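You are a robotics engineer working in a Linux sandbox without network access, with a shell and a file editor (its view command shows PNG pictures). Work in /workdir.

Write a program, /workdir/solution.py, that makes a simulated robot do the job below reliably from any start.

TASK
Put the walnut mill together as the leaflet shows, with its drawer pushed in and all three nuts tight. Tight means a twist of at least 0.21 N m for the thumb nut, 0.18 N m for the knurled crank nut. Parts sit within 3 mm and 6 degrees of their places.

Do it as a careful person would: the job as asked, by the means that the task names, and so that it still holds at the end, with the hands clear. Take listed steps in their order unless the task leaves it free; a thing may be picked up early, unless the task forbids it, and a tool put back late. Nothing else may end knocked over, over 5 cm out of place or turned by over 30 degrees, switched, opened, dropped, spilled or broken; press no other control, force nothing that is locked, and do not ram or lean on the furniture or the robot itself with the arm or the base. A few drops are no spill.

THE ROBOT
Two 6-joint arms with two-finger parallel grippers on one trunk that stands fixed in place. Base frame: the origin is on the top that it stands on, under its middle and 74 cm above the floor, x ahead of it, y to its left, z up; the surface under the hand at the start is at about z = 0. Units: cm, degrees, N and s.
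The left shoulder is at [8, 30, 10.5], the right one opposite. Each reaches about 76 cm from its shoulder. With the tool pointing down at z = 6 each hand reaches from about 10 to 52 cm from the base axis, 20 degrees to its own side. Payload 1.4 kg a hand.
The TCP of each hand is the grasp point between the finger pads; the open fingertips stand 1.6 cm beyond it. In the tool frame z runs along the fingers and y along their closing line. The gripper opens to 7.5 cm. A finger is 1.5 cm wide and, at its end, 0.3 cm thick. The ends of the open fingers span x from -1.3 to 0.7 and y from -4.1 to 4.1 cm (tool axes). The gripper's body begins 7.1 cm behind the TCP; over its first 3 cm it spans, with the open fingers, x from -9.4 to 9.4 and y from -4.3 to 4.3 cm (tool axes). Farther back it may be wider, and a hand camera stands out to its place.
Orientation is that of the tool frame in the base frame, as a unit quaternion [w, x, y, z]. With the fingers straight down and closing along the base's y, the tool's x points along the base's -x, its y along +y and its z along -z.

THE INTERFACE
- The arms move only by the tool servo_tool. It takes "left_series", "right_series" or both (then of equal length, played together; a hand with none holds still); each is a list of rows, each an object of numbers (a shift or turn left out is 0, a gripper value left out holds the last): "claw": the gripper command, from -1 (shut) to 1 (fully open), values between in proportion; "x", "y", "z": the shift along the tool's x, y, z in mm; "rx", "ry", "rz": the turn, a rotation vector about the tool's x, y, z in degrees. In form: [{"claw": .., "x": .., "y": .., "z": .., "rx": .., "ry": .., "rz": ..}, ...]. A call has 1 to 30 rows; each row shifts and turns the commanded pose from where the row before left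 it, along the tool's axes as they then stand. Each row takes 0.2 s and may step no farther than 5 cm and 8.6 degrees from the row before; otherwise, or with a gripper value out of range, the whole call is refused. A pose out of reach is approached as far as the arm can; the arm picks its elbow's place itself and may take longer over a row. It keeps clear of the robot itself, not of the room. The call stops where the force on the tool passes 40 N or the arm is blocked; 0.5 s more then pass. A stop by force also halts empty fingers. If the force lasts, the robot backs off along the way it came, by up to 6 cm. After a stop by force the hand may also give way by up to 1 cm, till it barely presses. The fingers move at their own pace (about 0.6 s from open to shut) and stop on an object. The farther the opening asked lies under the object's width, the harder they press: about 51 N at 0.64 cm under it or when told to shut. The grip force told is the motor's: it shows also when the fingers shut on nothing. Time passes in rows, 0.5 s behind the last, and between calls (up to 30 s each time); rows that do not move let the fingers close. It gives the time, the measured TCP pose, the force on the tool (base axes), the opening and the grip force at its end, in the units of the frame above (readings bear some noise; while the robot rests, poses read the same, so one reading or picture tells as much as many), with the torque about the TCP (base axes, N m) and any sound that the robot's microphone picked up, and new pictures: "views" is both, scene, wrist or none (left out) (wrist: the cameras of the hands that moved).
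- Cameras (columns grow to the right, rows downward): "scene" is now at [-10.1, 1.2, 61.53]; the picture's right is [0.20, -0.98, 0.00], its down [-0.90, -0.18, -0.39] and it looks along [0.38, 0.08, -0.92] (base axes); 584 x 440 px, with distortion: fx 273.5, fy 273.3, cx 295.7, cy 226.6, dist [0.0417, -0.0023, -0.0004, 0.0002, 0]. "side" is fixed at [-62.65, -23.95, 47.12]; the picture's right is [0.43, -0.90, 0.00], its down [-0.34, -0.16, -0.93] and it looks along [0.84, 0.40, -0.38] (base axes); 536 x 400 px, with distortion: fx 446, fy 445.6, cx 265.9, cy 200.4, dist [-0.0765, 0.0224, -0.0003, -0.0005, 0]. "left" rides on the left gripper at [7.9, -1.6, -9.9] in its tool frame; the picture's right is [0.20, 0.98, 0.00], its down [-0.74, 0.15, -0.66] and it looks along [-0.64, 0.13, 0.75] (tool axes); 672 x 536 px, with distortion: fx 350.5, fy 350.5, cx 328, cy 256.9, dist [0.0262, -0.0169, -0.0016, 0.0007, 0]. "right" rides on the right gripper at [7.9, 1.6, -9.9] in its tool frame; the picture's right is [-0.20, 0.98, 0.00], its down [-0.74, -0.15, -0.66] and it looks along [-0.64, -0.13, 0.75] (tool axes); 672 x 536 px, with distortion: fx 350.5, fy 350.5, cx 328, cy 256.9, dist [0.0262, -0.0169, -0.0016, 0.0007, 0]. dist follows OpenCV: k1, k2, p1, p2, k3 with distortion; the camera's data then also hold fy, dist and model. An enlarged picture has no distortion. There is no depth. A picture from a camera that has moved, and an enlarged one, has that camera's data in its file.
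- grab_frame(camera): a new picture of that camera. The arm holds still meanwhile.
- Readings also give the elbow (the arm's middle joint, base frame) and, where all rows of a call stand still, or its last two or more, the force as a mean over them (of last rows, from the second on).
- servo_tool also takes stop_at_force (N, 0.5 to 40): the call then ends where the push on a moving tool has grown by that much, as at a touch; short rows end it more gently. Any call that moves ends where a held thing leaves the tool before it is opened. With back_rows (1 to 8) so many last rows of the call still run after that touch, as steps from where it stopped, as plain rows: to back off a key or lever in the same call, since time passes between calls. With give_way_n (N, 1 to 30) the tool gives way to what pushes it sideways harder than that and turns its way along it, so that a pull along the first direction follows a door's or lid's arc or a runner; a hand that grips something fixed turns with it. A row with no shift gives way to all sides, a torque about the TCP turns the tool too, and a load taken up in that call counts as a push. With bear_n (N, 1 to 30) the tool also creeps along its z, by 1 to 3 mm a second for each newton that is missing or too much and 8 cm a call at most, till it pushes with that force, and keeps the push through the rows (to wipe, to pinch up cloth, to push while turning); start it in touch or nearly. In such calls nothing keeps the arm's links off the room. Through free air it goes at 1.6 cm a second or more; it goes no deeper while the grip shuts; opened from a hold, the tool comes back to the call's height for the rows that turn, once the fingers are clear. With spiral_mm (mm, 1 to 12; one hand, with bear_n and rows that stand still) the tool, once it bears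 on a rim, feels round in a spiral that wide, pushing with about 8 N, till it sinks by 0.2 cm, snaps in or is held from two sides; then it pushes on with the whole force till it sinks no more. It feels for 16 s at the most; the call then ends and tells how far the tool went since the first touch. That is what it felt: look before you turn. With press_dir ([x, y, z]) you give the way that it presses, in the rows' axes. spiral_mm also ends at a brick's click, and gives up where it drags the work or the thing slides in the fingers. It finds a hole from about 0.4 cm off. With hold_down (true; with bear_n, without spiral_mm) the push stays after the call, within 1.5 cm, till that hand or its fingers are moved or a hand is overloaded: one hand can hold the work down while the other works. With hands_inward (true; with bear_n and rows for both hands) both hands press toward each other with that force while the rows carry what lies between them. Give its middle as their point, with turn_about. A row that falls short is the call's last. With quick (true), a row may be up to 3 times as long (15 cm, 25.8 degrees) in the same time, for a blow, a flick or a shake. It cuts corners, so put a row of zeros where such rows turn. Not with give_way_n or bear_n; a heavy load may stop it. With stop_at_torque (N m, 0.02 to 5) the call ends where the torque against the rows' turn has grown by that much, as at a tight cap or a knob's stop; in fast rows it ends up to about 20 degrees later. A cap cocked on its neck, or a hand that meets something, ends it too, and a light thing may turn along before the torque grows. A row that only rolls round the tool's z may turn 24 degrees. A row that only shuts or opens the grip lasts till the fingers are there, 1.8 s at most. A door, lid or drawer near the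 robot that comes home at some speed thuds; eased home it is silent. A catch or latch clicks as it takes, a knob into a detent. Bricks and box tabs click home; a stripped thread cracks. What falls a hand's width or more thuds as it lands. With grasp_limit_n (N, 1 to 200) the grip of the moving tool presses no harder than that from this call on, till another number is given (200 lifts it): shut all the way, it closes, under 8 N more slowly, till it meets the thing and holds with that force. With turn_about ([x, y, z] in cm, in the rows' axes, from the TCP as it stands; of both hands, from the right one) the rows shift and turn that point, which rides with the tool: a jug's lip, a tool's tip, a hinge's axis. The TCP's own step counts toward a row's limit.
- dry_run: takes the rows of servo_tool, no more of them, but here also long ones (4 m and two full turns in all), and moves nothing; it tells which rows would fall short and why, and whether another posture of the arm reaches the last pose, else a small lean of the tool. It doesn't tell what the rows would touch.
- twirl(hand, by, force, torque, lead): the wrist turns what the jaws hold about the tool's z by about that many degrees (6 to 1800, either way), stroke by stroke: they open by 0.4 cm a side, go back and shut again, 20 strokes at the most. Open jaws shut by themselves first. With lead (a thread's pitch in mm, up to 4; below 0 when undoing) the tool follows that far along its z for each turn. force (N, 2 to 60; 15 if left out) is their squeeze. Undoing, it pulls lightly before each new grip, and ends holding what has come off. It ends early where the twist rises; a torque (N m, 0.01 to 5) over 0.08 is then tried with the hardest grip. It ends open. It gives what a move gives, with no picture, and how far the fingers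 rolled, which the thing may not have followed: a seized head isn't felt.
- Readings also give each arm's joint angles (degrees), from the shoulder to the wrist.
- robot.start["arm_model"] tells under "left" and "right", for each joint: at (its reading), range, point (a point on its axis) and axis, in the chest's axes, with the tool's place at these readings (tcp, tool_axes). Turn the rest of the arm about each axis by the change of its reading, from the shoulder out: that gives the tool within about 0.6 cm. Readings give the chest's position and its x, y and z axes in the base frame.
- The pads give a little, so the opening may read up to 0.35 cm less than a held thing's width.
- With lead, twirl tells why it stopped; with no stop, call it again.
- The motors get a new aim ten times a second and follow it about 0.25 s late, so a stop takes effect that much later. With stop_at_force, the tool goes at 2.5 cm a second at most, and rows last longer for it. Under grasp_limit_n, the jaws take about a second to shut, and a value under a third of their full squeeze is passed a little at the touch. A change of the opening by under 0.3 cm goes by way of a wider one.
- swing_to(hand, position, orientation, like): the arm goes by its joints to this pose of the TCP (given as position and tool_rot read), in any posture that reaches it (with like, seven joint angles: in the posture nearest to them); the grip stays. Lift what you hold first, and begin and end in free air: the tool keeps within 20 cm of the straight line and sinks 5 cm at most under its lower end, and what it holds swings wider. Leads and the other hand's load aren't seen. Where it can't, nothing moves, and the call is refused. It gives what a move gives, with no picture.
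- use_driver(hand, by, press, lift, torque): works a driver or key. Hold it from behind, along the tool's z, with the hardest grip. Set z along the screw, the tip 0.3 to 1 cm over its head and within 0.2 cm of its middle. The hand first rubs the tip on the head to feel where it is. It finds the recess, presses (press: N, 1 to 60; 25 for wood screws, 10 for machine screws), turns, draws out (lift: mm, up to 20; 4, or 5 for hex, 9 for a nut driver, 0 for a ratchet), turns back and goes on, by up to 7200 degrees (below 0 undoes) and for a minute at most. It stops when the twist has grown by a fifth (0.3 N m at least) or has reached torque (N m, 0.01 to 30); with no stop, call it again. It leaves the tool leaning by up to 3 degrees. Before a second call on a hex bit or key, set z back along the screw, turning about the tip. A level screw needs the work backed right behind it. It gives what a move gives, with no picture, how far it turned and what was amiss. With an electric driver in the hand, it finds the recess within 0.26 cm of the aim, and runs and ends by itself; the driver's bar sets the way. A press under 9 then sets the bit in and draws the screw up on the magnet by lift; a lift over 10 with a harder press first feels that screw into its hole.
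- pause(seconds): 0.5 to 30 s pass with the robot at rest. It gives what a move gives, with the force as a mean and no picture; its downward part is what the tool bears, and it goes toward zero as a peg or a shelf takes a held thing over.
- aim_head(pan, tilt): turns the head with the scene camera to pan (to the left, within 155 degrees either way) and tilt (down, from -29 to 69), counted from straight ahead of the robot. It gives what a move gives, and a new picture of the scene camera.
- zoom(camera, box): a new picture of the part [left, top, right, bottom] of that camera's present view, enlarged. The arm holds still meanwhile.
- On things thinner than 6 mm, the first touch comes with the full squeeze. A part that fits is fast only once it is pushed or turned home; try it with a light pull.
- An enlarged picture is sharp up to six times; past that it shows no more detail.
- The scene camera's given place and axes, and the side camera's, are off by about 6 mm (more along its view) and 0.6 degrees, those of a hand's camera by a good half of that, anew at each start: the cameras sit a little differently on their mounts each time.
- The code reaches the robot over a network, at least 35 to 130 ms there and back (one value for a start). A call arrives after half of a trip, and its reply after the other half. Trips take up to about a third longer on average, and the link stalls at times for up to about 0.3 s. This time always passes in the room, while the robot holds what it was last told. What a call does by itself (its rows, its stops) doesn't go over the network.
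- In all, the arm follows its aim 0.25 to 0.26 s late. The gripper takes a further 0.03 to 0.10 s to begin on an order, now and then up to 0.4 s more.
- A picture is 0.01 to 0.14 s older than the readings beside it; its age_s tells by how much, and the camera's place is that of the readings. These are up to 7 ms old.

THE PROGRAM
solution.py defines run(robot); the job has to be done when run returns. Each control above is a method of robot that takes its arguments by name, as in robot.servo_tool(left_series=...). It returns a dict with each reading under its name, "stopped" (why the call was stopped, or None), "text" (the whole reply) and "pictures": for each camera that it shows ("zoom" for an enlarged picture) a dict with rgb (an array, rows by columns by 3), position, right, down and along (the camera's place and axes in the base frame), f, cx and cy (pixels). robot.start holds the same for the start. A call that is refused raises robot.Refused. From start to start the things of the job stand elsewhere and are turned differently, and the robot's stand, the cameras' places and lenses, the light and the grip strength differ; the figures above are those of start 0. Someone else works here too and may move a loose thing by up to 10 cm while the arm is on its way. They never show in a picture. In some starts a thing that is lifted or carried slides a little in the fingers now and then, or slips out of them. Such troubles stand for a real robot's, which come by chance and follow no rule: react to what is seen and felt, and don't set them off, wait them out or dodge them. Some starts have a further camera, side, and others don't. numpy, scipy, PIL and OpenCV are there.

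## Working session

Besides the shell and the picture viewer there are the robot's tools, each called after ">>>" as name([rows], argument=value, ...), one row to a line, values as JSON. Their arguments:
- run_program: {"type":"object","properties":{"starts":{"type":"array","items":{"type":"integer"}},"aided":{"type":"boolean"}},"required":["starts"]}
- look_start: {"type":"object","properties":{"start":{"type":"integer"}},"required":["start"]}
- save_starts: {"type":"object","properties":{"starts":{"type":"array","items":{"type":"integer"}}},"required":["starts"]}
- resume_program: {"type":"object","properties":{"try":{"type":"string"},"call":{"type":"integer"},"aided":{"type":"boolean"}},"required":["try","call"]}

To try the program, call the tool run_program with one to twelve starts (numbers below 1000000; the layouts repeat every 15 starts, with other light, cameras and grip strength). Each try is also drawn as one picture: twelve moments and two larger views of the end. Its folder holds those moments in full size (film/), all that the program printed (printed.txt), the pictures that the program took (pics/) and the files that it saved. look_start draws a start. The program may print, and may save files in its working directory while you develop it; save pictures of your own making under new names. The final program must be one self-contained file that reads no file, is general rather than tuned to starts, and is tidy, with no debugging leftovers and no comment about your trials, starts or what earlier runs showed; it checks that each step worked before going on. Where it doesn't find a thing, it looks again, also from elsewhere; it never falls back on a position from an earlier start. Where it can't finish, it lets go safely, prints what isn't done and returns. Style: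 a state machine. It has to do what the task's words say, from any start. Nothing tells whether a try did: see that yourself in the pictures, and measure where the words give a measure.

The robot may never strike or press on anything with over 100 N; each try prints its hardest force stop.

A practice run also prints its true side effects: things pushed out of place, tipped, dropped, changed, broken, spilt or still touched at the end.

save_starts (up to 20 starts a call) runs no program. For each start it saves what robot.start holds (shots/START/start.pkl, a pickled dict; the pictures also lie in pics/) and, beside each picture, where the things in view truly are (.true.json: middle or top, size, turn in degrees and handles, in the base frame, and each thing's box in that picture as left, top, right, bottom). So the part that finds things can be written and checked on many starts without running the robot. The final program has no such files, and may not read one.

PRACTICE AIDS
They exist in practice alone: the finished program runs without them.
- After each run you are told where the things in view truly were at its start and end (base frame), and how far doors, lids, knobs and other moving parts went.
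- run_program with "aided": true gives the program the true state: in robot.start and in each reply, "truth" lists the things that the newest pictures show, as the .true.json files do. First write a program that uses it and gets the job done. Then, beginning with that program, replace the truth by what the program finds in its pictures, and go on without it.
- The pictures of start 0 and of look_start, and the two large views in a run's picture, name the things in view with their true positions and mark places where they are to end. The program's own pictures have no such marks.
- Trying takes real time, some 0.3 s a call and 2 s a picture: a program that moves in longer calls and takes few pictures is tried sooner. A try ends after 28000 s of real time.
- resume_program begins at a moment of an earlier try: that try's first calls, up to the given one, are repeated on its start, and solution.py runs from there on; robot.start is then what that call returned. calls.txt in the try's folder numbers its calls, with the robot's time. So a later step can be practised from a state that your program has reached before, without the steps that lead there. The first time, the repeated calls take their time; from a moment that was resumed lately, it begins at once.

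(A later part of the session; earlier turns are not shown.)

```bash
cd /workdir && cat src/s70_skills.py; cat hooks.py
```

```text
# ----------------------------------------------------------------------------
# Skills: looking, travelling, taking, lowering and letting go.
# ----------------------------------------------------------------------------

SEEN, CLEARLY_SEEN = 0.42, 0.7
SLIPS = ((0.02, 0.2), (0.25, 3.0), (0.6, 9.0))
HEAD_TILT, HEAD_SWEEP, NECK = 60, 40, vec(-16, 0, 0)
THREAD, QUICK_TURN = 6 * 360, 12.0
RUB_PRESSURE, RUB_FORCE = 1.2, 2.0


class Setback(Exception):
    """A step did not go as it should."""


def demand(condition, complaint):
    if not condition:
        raise Setback(complaint)


class Worker:
    def __init__(self, robot):
        self.robot = robot
        self.table = Frame()
        self.arms = {side: Arm(robot, side, self.table) for side in SIDES}
        self.head = Frame(self.table, camera_pose(robot.start["pictures"]["scene"]))
        self.scene = Camera(robot, "scene", self.head, np.eye(4)).loosen((0.6, 0.6, 1.2), 0.6)
        self.parts = [Part(kind, self.table) for kind in KINDS.values() for _ in range(1 + (kind.name == "thumb nut"))]
        self.mill = self.part("base")
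        self.room = Room(self.arms, self.parts)
        self.top, self.own_ground = ground_near([(25, 0)], 25), ground_near(list(ROOT.values()), 16)
        for arm in self.arms.values():
            self.own_ground |= ground_near(arm.bulk.shape.centres, arm.bulk.shape.radii + 4)
        self.watcher = self.gaze = None

    def part(self, name):
        return next(part for part in self.parts if part.kind.name == name)

    def partner(self, arm):
        return next(other for other in self.arms.values() if other is not arm)

    @property
    def furniture(self):
        """The parts, and what stands fixed of the robot."""
        pole = Body(Balls(POLE_BALLS[:, :3], POLE_BALLS[:, 3] - 0.4), self.table)
        return [part for part in self.parts if part.found] + [pole, Body(MOUNTS, self.table)]

    @property
    def occluders(self):
        return self.furniture + [body for arm in self.arms.values() for body in (*arm.fingers.values(), arm.bulk)]

    @property
    def missing(self):
        return [part for part in self.parts if not part.found]

    def turn_head(self, pan):
        if pan != self.gaze:
            self.head.local = camera_pose(self.robot.aim_head(pan=pan, tilt=HEAD_TILT)["pictures"]["scene"])
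            self.scene.loosen(0.03, 0.1)
            self.gaze = pan

    def face(self, point, radius):
        """Turns the head no farther from straight ahead than a ball around a point needs."""
        view = self.scene.view
        for pan in range(0, 160, HEAD_SWEEP) if point[1] > 0 else range(0, -160, -HEAD_SWEEP):
            ball = apply(turned_about(rot_z(self.gaze - pan), NECK), point + radius * ALL_ROUND)
            if view.shows(view.project(ball)[0]).all():
                break
        self.turn_head(pan)

    def in_view(self, picture, part):
        return len(Sight(picture, part, self.occluders).points) > 0.6 * len(Sight(picture, part, ()).points)

    def scan(self, picture):
        known = [body for body in self.occluders if not any(map(body.hangs_on, self.missing))]
        return Scan(picture, GROUND[self.top & (self.room.heights == 0)], known)

    def chart(self):
        """Maps the table top and the unknown things on it.

        All beyond it counts as a wall, but for where the arms started, and the side from which the leaflet is read.
        """
        votes, heights, leaflet = 0, 0, self.part("leaflet")
        for pan in (HEAD_SWEEP, -HEAD_SWEEP, 0):
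            self.turn_head(pan)
            scan = self.scan(self.scene.whole())
            votes += 2 * scan.at(scan.coloured("table"), GROUND) * scan.sees(GROUND) - scan.sees(GROUND)
            heights = np.maximum(heights, scan.clutter(20 if leaflet.found else 28))
        self.top = table_top(votes)
        free = GROUND[self.top | self.own_ground]
        free = hull_of(np.vstack([free, free - 25 * leaflet.found * leaflet.world[:3, 1]]))
        rim = ndimage.binary_dilation(self.top, iterations=4) & ~ndimage.binary_erosion(self.top, iterations=3)
        self.room.set_clutter(np.select([~free, rim | ground_near(list(ROOT.values()), 10), self.top], [np.inf, 0, heights], 10))
        self.room.choose_rests()

    def seek(self, picture):
        """Looks for the missing parts in a picture. Gives the ground cells that it shows well."""
        scan = self.scan(picture)
        for part in self.missing:
            part.found = Search(scan, part.put(self.table)).find(self.top)
        return ndimage.binary_erosion(scan.sees(GROUND + UP), iterations=2)

    def calibrate(self, arm):
        """Finds the hand camera's true place from how it sees the fingers."""
        for opening in (FULL_OPENING, 4.0):
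            arm.open(opening)
            picture = arm.camera.close_up(apply(arm.hand.world, (0, 0, -1)), 5.0)
            fit = Fit([(picture, finger) for finger in arm.fingers.values()]).search()
            fit.accept() if fit.support() > SEEN else fit.undo()

    def calibrate_head(self):
        """Finds the head camera's true place from how it sees the parts as the head turns."""
        for pan in (HEAD_SWEEP, -HEAD_SWEEP):
            self.turn_head(pan)
            pictures = [self.scene.whole()] + [self.scene.close_up(self.mill.middle, 18)] * self.mill.found
            pairs = [(picture, part) for picture in pictures for part in self.parts if part.found]
            if pairs:
                fit = Fit(pairs, self.occluders).search()
                fit.accept() if fit.support() > SEEN else fit.undo()

    def doubt(self, part, along, about):
        """Allows for a part having moved, in the ways that it can."""
        if isinstance(part.parent, Hand):
            part.loosen(along, about, part.parent.world @ shift(*PAD))
        elif part.parent is self.table and part.corners[:, 2].min() < 0.4:
            part.loosen_flat(along, about)
            if tilt_of(part.world) > 3:
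                part.loosen(along / 8, about / 4, shift(*part.middle))
        else:
            part.loosen(along, about, shift(*part.middle if part.parent is self.table else part.place))

    def pin(self, pictures, part, least=SEEN):
        """Fits one part and what hangs on it, allowing for ever wider slips. Tells whether it is there."""
        pairs = [(picture, body) for picture in pictures for body in self.parts if body.hangs_on(part)]
        corners, merits = apply(part.local, part.shape.corners), {}
        for slip in SLIPS:
            self.doubt(part, *slip)
            fit = Fit(pairs, self.occluders).search()
            moved_by = np.linalg.norm(apply(part.local, part.shape.corners) - corners, axis=1).max()
            merits[fit.undo()] = agreement(fit.sights) - 0.025 * len(merits) - min(0.08 * moved_by, 0.12)
        best = max(merits, key=merits.get)
        if best.support() < least:
            part.belief.covariance = next(iter(merits)).prior
            return False
        best.accept()
        return True

    def recognise(self, part, guesses):
        """Looks from the head for a part at some poses on the mill. Tells whether it is at one of them."""
        first, middles = part.world, np.array([apply(guess, part.shape.middle) for guess in guesses])
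        middle = middles.mean(0)
        radius = part.shape.radius + np.linalg.norm(middles - middle, axis=1).max() + 1
        self.face(middle, radius)
        picture = self.scene.close_up(middle, radius)

        def merit(guess):
            self.doubt(part.put(part.parent, guess), 0.2, 5)
            return agreement(Fit([(picture, part)], self.occluders).search(600).undo().sights)

        if self.pin([picture], part.put(part.parent, max(guesses, key=merit)), least=0.62):
            return True
        self.doubt(part.put(part.parent, first), *SLIPS[1])
        return False

    def match(self, pictures, needed, also=()):
        """Fits all that shows to pictures. Tells whether the needed parts are there, of which the last must show.

        They and some others may have moved.
        """
        crank = self.part("crank")
        movable = list(dict.fromkeys([*needed, *also] + [crank] * (crank.parent is self.mill)))
        for part in dict.fromkeys([self.mill, *movable]):
            self.doubt(part, *SLIPS[0])
        fingers = [finger for arm in self.arms.values() if arm.camera is pictures[-1].camera for finger in arm.fingers.values()]
        near = [part for part in self.parts if norm(part.middle - pictures[-1].camera.place) < 45 and part.shape is not LEAFLET]
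        bodies = [part for part in self.parts if part.found and (part in near or any(map(part.hangs_on, movable)))] + fingers
        fit = Fit([(picture, body) for picture in pictures for body in bodies], self.occluders).search()
        shown = [part for part in movable if part in needed[-1:] or len(fit.matches(part)) > 50]
        unsure = [part for part in shown if fit.support(part) < CLEARLY_SEEN - 0.1 * (part is self.mill)]
        fit.sights = [s for s in fit.sights if s.matched.mean() > SEEN and not any(map(s.body.hangs_on, unsure))]
        fit.refine((1.5,)).accept()
        if not all(self.pin(pictures, part) or part not in needed for part in unsure):
            return False
        for part in needed:
            if part.kind.marks and find_turn(pictures, part, self.occluders):
                self.pin(pictures, part)
        return True

    def see(self, arm, *needed, also=(), point=None, radius=None, wide=True):
        """Looks at the last of some parts from the head and the hands. Tells whether all are about where they should be."""
        point = needed[-1].middle if point is None else point
        radius = radius or needed[-1].shape.radius + 1.5
        self.face(point, radius)
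        pictures = [self.scene.close_up(point, radius + 2), arm.camera.close_up(point, radius)]
        if wide and pictures[-1].focal > 1.5 * arm.camera.view.focal:
            pictures.append(arm.camera.whole())
        if self.watcher not in (None, arm):
            pictures.insert(1, self.watcher.camera.close_up(point, max(radius + 1, 7.0)))
        return self.match(pictures, needed, also)

    def go_and_look(self, arm, point, radius, **how):
        """Brings a hand's camera to bear on a ball around a point, if it can get there."""
        goal = self.room.viewpoint(arm, point, radius, **how)
        if goal is None or self.room.route(arm, solve(arm.side, goal)) is None:
            return False
        self.travel(arm, goal, FULL_OPENING)
        return True

    def watch(self, helper, point, radius, **how):
        """Has an idle hand's camera join in the looks at a point of the mill."""
        if self.go_and_look(helper, point, radius, **how) and self.see(helper, self.mill, radius=14, wide=False):
            self.watcher = helper

    def inspect(self, arm, part, point, radius):
        """Looks at a part on the mill, from elsewhere if need be. Tells whether it is about where it should be."""
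        for helper in (None, arm, self.partner(arm)):
            if helper:
                self.park(self.partner(helper))
            if helper is None or self.go_and_look(helper, point, radius, rise=(15, 55), screens=[self.mill]):
                if self.see(helper or arm, self.mill, part, point=point, radius=radius + 3):
                    return True
        return False

    def travel(self, arm, goal, opening=None):
        """Goes through the air to a pose."""
        if arm is self.watcher:
            self.watcher = None
        arm.aim = arm.hand.reading
        route = self.room.route(arm, solve(arm.side, goal))
        demand(route is not None, f"the {arm.side} arm finds no clear way")
        poses = []
        for a, b in zip(route, route[1:]):
            count = math.ceil(max(abs(b - a).max() / 5, gap(forward(arm.side, a), forward(arm.side, b))[0] / 2.6)) + 1
            share = np.arange(1, count + 1) / count
            poses += list(forward(arm.side, a + np.outer(share - 0.08 * np.sin(2 * math.pi * share), b - a)))
        demand(arm.move(*poses, step=4.5, within=2.2, openings=[None] * (len(poses) // 2) + [opening]),
               f"the {arm.side} arm was stopped on its way")

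    def park(self, arm):
        if abs(arm.posture - self.room.rest[arm.side]).max() > 8:
            self.travel(arm, forward(arm.side, self.room.rest[arm.side]))

    def settle(self, arm, goal, point=PAD, within=0.1):
        """Corrects the small errors that the joints' friction leaves at a point of the tool."""
        for _ in range(5):
            if norm((apply(goal, point) - apply(arm.hand.world, point)) * (1, 1, 0.5)) < within:
                return
            arm.move(blend(arm.hand.world, goal, 0.8))

    def reach(self, arm, part, grip, opening):
        """Brings the fingers to a pose on a part."""

        def before(back):
            return moved(part.world @ grip, back * way_out(part.world @ grip))

        self.travel(arm, before(STAND_OFF), opening)
        for back, radius in ((1.8, 6.0), (0.0, 4.0)):
            first = part.world
            demand(self.see(arm, part, radius=max(radius, part.shape.radius + 1), wide=back > 0),
                   f"the {part.kind.name} is not where it was")
            if part.kind.round:
                grip = rot_z(yaw_of(inverse(part.world) @ first)) @ grip
            demand(gap(before(0), arm.hand.world)[1] < 15, f"the {part.kind.name} has been turned")
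            demand(arm.move(before(back + 0.4 * STAND_OFF * (back > 0)), before(back)),
                   f"the fingers met something beside the {part.kind.name}")
        self.settle(arm, before(0))

    def grasp(self, arm, part, width):
        arm.shut()
        demand(-0.45 < arm.width - width < 0.35, f"the fingers missed the {part.kind.name}")
        arm.held = part.put(arm.hand)
        self.doubt(part, 0.12, 1.5)

    def let_go(self, arm, opening, parent=None):
        """Opens the fingers and draws them away."""
        if arm.held:
            arm.held.put(parent or self.table)
            arm.held = None
        arm.relax(opening)
        tool = arm.hand.world
        arm.aim = arm.hand.reading
        arm.move(moved(tool, way_out(tool)), moved(tool, STAND_OFF * way_out(tool)))

    def rub(self, arm, tool, way, wiggle):
        """Rests the held part lightly on a rim and urges it round ever harder, turning it to and fro."""
        pivot, axes = apply(tool, arm.held.local[:3, 3]), aligning(UP, way)
        arm.press(*[arm.pushing(turned_about(rot_z(wiggle * math.sin(12 * share ** 2)), pivot) @ tool, pivot,
                                axes @ heading(1200 * share) * RUB_FORCE * share - RUB_PRESSURE * way)
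                    for share in np.sqrt(np.arange(1, 27) / 26)], step=0.9)

    def regrip(self, strokes, nut, place, force):
        """Opens the fingers, goes back to where a stroke begins and shuts them on the nut."""
        arm = strokes.arm
        back = [arm.hand.reading_for(tool) for tool in strokes.arc(place, strokes.azimuth, strokes.first, QUICK_TURN)]
        free = arm.send([arm.hand.reading] * 2 + back + back[-1:], [None, strokes.opening], quick=True)
        demand(free and norm(arm.lag) < 1.5, f"the fingers met something at the {nut.kind.name}")
        if norm(arm.lag) > 0.3:
            arm.aim = arm.hand.reading
            self.settle(arm, strokes.tool(place, strokes.first), within=0.2)
        arm.shut(force)
        demand(abs(arm.width - nut.kind.pinches[0][1]) < 0.5, f"the fingers missed the {nut.kind.name}")

    def run_down(self, strokes, nut, seat, length):
        """Turns a nut down a thread of some length, stroke by stroke, until it is all but on its seat or goes no farther."""
        arm, stops = strokes.arm, 0
        while nut.turned < THREAD - 80 and stops < 4:
            place = seat + UP * length * (1 - nut.turned / THREAD)
            self.regrip(strokes, nut, place, 30)
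            first, last = strokes.azimuth, max(strokes.last, strokes.first - (THREAD - 50 - nut.turned))
            ahead = strokes.arc(place - 0.2 * UP, strokes.first, last, QUICK_TURN)
            free = arm.send([arm.hand.reading_for(tool) for tool in ahead], quick=True, stop_at_torque=0.45)
            stops = 0 if free else stops + 1
            nut.turned += first - strokes.azimuth

    def tighten(self, strokes, nut, seat, twist):
        """Turns a nut on in small steps. Tells whether the twist rose by so much over what it took before, and stayed."""
        arm, felt = strokes.arm, []
        while len(felt) < 130:
            self.regrip(strokes, nut, seat, 200)
            for azimuth in np.arange(strokes.first - 5, strokes.last - 1, -5):
                arm.press(strokes.tool(seat, azimuth + 2.5), strokes.tool(seat, azimuth))
                felt.append(arm.twist)
                dragging = np.clip(np.median([0] + felt[-30:-9]), 0.12, 0.25)
                if len(felt) > 4 and np.median(felt[-5:]) > dragging + twist:
                    return True
                demand(norm(arm.lag) < 2.0, f"the mill gives way under the {nut.kind.name}")
        return False

    def shove(self, arm, tool, stroke):
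        """Pushes what stands before a tool pose through a stroke, no harder than it takes."""
        way, gone, force = unit(stroke), 0.0, 0.0
        while gone < norm(stroke) + PUSH_GAP and force < 18:
            ahead = moved(tool, (gone + 0.3) * way)
            arm.press(arm.pushing(ahead, apply(ahead, PAD), force * way))
            before, gone = gone, (arm.pad - apply(tool, PAD)) @ way
            force += 1.0 * (gone < before + 0.1)
        arm.relax()

# ---- development hooks ----
import pickle,sys,os,traceback,types,re,time
exec(open('/workdir/truth.py').read())
np.set_printoptions(precision=2,suppress=True,linewidth=200)
G=globals()
STATIC={**{n:v for n,v in G.items() if isinstance(v,(Shape,Kind))},**{'K'+n:k for n,k in KINDS.items()},**{'F%d'%n:k for n,k in FINGERS.items()},**{'S%d'%n:k for n,k in enumerate(STEPS)}}
class Pk(pickle.Pickler):
    def persistent_id(s,o):
        if isinstance(o,Log): return ('robot',)
        if isinstance(o,type) and G.get(o.__name__) is o and o.__module__==Log.__module__: return ('class',o.__name__)
        if isinstance(o,(Shape,Kind,Step)):
            for n,v in STATIC.items():
                if v is o: return ('static',n)
        if isinstance(o,np.ndarray) and o.size>200000: return ('big',)
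def dump(o,f):
    with open(f,'wb') as h: Pk(h).dump(o)
def undump(f,robot=None):
    class U(pickle.Unpickler):
        def persistent_load(s,p): return robot if p[0]=='robot' else G[p[1]] if p[0]=='class' else STATIC[p[1]] if p[0]=='static' else None
    r=U(open(f,'rb')).load()
    for p in r[0].parts: p.__dict__.setdefault('missed_at',[]); p.__dict__.setdefault('turned',0.); r[0].__dict__.setdefault('nudged',0.)
    return r
def _gs(s):
    d={k:v for k,v in s.__dict__.items() if k in('focal','centre','camera','size')}
    if getattr(s,'keep',0): d['png']=cv2.imencode('.png',np.dstack([s.rgb,s.masked]),[cv2.IMWRITE_PNG_COMPRESSION,1])[1].tobytes()
    return d
def _ss(s,d):
    s.__dict__.update(d)
    if 'png' in d: a=cv2.imdecode(np.frombuffer(d['png'],np.uint8),-1); s.rgb=a[...,:3].copy(); s.masked=a[...,3].copy()
    else: s.masked=np.zeros(s.size[::-1],np.uint8)
Picture.__getstate__=_gs; Picture.__setstate__=_ss
class Log:
    n=0; f=None
    def __init__(s,robot): s.r=robot; s.start=robot.start; s.Refused=robot.Refused; s.truth=robot.start.get('truth'); s.L=[]
    def __getattr__(s,n):
        f=getattr(s.r,n)
        def g(**k):
            Log.n+=1; r=f(**k)
            if r.get('truth'): s.truth=r['truth']
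            s.L.append((Log.n,n,k,{a:b for a,b in r.items() if a!='pictures'}))
            for l in r.get('text','').split('\n'):
                if not l.startswith(('left_','right_','clock','chest','head','left joints','right joints','taken','stops so far')) and 'of its own' not in l: say('  !!',l[:300])
            return r
        return g
def say(*a):
    if Log.f: _print(Log.n,*a,file=Log.f,flush=True)
    else: _print(*a)
def wrapm(cls,name,after):
    f=getattr(cls,name)
    def g(s,*a,**k): r=f(s,*a,**k); after(s,r,*a,**k); return r
    setattr(cls,name,g)
def _sent(s,r,aims,*a,**k):
    who='<'.join(f.name for f in traceback.extract_stack()[::-1] if f.name not in('g','_sent','send'))
    o=''
    if s.held: 
        d=inverse(JOB.goal.world)@s.held.world; o=f'off {s.held.place-JOB.goal.place} rot {JOB.goal.world[:3,:3]@rotvec_of(d)}'
    say(' ','<'.join(who.split('<')[:2]),s.side[0],len(aims),'pad',s.pad,'lag',s.lag,'w',s.width,'F',np.array(s.reply[s.side+'_ft_force']),'Tz',s.reply[s.side+'_torque'][2],o)
def drawfit(P,sights,w=480):
    k=w/P.size[0]; im=cv2.resize((255*(P.rgb[:,:,::-1]/255)**.7).astype(np.uint8),None,fx=k,fy=k,interpolation=cv2.INTER_AREA)
    for s in sights:
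        if s.picture is not P: continue
        px=(P.project(apply(s.body.world,s.points))[0]+.5)*k-.5
        for (u,v),m in zip(np.clip(px,-9,9000),s.matched): cv2.circle(im,(int(u*8),int(v*8)),5,(0,255,0) if m else (0,0,255),-1,cv2.LINE_AA,3)
    return cv2.resize(im,(w,int(w*.78)))
def nameof(b): return b.kind.name if hasattr(b,'kind') else 'f'
def hook_match():
    m=Worker.match; last={}
    wrapm(Fit,'search',lambda s,r,*a: last.update(F=s,n=last.get('n',0)+1)); wrapm(Fit,'accept',lambda s,r,*a: last.update(F=s))
    def g(s,pictures,needed,*a,**k):
        tag=f'{Log.n:04d}'
        if not os.path.exists(f'look/{tag}.pkl'):
            for P in pictures: P.keep=1
            dump((s,pictures,needed,a,k),f'look/{tag}.pkl')
            for P in pictures: P.keep=0
        b=needed[-1] if needed else s.mill; w0=b.world; l0=b.local.copy(); arm=next((x for x in s.arms.values() if x.camera is pictures[-1].camera),s.arms['left']); h0=arm.pad
        last['n']=0; r=m(s,pictures,needed,*a,**k); F=last['F']
        cv2.imwrite(f'look/{tag}.jpg',np.hstack([drawfit(P,F.sights) for P in pictures]))
        T=[t for t in (s.robot.truth or []) if TN.get(t['name'])==nameof(b)]; o=''
        if T: t=min(T,key=lambda t:norm(t['centre']-b.middle)); o=f"true-est {t['centre']-b.middle} tilt {t['tilt']}/{tilt_of(b.world):.1f}"
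        say('  LOOK',r,last['n'],' '.join(f'{nameof(x)[:7]}={F.support(x):.2f}' for x in dict.fromkeys([b]+[q.body for q in F.sights]) if x is b or x is s.mill),'/'.join(f'{F.support(b,P):.1f}' for P in pictures),'dhand',arm.pad-h0,'dlocal',twist_of(inverse(l0)@b.local),o)
        return r
    Worker.match=g
def layout(): return json.load(open('/workdir/keep/truths.json'))[int(os.getcwd().split('start')[-1])%15]
def hook_find():
    R=[]; wrapm(Search,'rate',lambda s,r,g,*m: R.append((r,m)))
    f=Search.find
    def g(s,top):
        R.clear(); r=f(s,top); p=s.part; C=[(x,m) for x,m in R if m]
        e=lambda m:min([norm(t['centre']-m) for t in layout() if TN.get(t['name'],t['name'])==p.kind.name],default=-1)
        B=[max([x for x,m in C if m[0] is P],key=lambda x:x.merit) for P in dict.fromkeys(m[0] for x,m in C)]
        say('  FIND',p.kind.name,r,f'pre {max([x.merit for x,m in R if not m],default=0):.2f}',[f'{x.merit:.2f}/{x.fit.support():.2f} e{e(x.middle):.1f} T{tilt_of(x.pose):.0f}' for x in B],p.middle if r else '')
        if r: P=C[-1][1][0]; cv2.imwrite(f'look/{Log.n:04d}_f.jpg',drawfit(P,B[-1].fit.sights))
        return r
    Search.find=g; k=Worker.seek
    def seek(s,P):
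        tag=f'look/{Log.n:04d}_seek'; P.keep=1; dump((s,P),tag+'.pkl'); P.keep=0; r=k(s,P)
        S=[Sight(P,p,s.occluders) for p in s.parts if p.found]; cv2.imwrite(tag+'.jpg',drawfit(P,S,1000)); return r
    Worker.seek=seek
    def charted(s,r):
        P=s.scene.last; H=s.room.heights; a=cv2.remap(P.rgb[...,::-1],P.project(GROUND)[0].astype(np.float32),None,cv2.INTER_LINEAR); a=np.uint8(255*(a/255)**.6)
        m=(H>0)&s.top; a[H>99]//=3; a[m]=np.c_[0*H[m],255-H[m]*9,255+0*H[m]]; say('  CHART',s.room.rest['left'][[0,3]],s.room.rest['right'][[0,3]])
        cv2.imwrite(f'look/{Log.n:04d}_chart.png',cv2.resize(a[::-1,::-1],None,fx=3,fy=3,interpolation=0))
    wrapm(Camera,'whole',lambda s,r: setattr(s,'last',r)); wrapm(Worker,'chart',charted)
def truth_survey(s):
    T=json.load(open('/workdir/keep/truths.json')); t0=[t for t in s.robot.start['truth'] if 'base' in t['name']][0]
    T=min(T,key=lambda L:sum(norm(np.subtract(t['centre'],t0['centre']))+abs(t['yaw']-t0['yaw']) for t in L if 'base' in t['name']))
    if s.mill.found:
        for a in s.arms.values(): s.park(a)
        s.scene.whole(); N=[t for t in s.robot.truth if t['name'] in TN and (t['centre'][2]<5 or 'base' in t['name'])]; say('TRUTH',[(t['name'],t['centre'],t['yaw'],t['tilt']) for t in s.robot.truth if t['name'] in TN]); used=[]
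        for t in N:
            c=[p for p in s.parts if p.kind.name==TN[t['name']] and p.parent is s.table and p not in used]
            if c: p=min(c,key=lambda p:norm(p.middle-t['centre'])); used.append(p); p.put(s.table,truth_pose(t)).loosen_flat(.15,1); p.found=True
        return s.choose
    for t in T:
        if t['name'] in TN:
            p=next(p for p in s.parts if p.kind.name==TN[t['name']] and not p.found); p.put(s.table,truth_pose(t)).loosen_flat(.15,1); p.found=True
            if p.kind.name=='spindle': p.loosen(.1,1)
    s.room.set_clutter(truth_heights(T)); s.room.rest={'left':vec(20,-35,100,55,0,0),'right':vec(-20,-35,100,55,0,0)}
    for a in s.arms.values(): s.park(a)
    s.match([s.scene.whole(),s.scene.close_up(s.mill.middle,16)],[s.mill])
    return s.choose
import json
_print=print
def print(*a,**k):
    _print(*a,**k)
    if Log.f and not k:
        say('PRINT',*a)
        if sys.exc_info()[0] not in (None,Setback,KeyboardInterrupt): say('CRASH',traceback.format_exc())
def run(robot):
    global JOB
    R=Log(robot); Log.f=open('trace.txt','w'); os.makedirs('look',exist_ok=True); os.makedirs('ck',exist_ok=True); t0=time.time()
    cv2.setNumThreads(1); CFG.update(CFG.get('by',{}).get(int(os.getcwd().split('start')[-1]),{}))
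    wrapm(Arm,'send',_sent); hook_match(); hook_find()
    if CFG.get('truth'): Job.survey=truth_survey; truth_survey.__name__='survey'
    if CFG.get('resume'):
        f=CFG['resume']; JOB,name=undump(f,R); Log.n=int(re.findall(r'ck/(\d+)',f)[0]); JOB.room.set_clutter(JOB.room.heights)
    else: JOB,name=Job(R),'prepare'; JOB.done=CFG.get('first',0)
    def enter(s,state):
        name=state.__name__; dump((s,name),f'ck/{Log.n:04d}_{name}.pkl'); c=s.plan
        say('STATE',name,STEPS[min(s.done,len(STEPS)-1)].name,f't={time.time()-t0:.0f} cpu={time.process_time():.0f}',f'{c.part.kind.name} {c.arm.side} cost {c.cost:.1f} final {c.final} w {c.width} pad {apply(c.grip,PAD)} q {solve(c.arm.side,c.part.world@c.grip).round()} -> {solve(c.arm.side,c.goal@c.grip).round()}' if name=='fetch' else '')
        if name=='choose':
            while s.done in CFG.get('skip',()): s.done+=1
        if CFG.get('until') and eval(CFG['until']): raise KeyboardInterrupt
    try:
        if CFG.get('exp'): G[CFG['exp']](JOB,R)
        else:
            e=Job.enter; Job.enter=lambda s,state:(enter(s,state),e(s,state))[1]; JOB.work(getattr(JOB,name))
    except KeyboardInterrupt: print('until',JOB.done,round(time.time()-t0))
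    except Exception: say(traceback.format_exc()); print(traceback.format_exc()[-400:])
    finally: dump((JOB,'choose'),f'ck/{Log.n:04d}_end.pkl'); pickle.dump(R.L,open('log.pkl','wb'))
```

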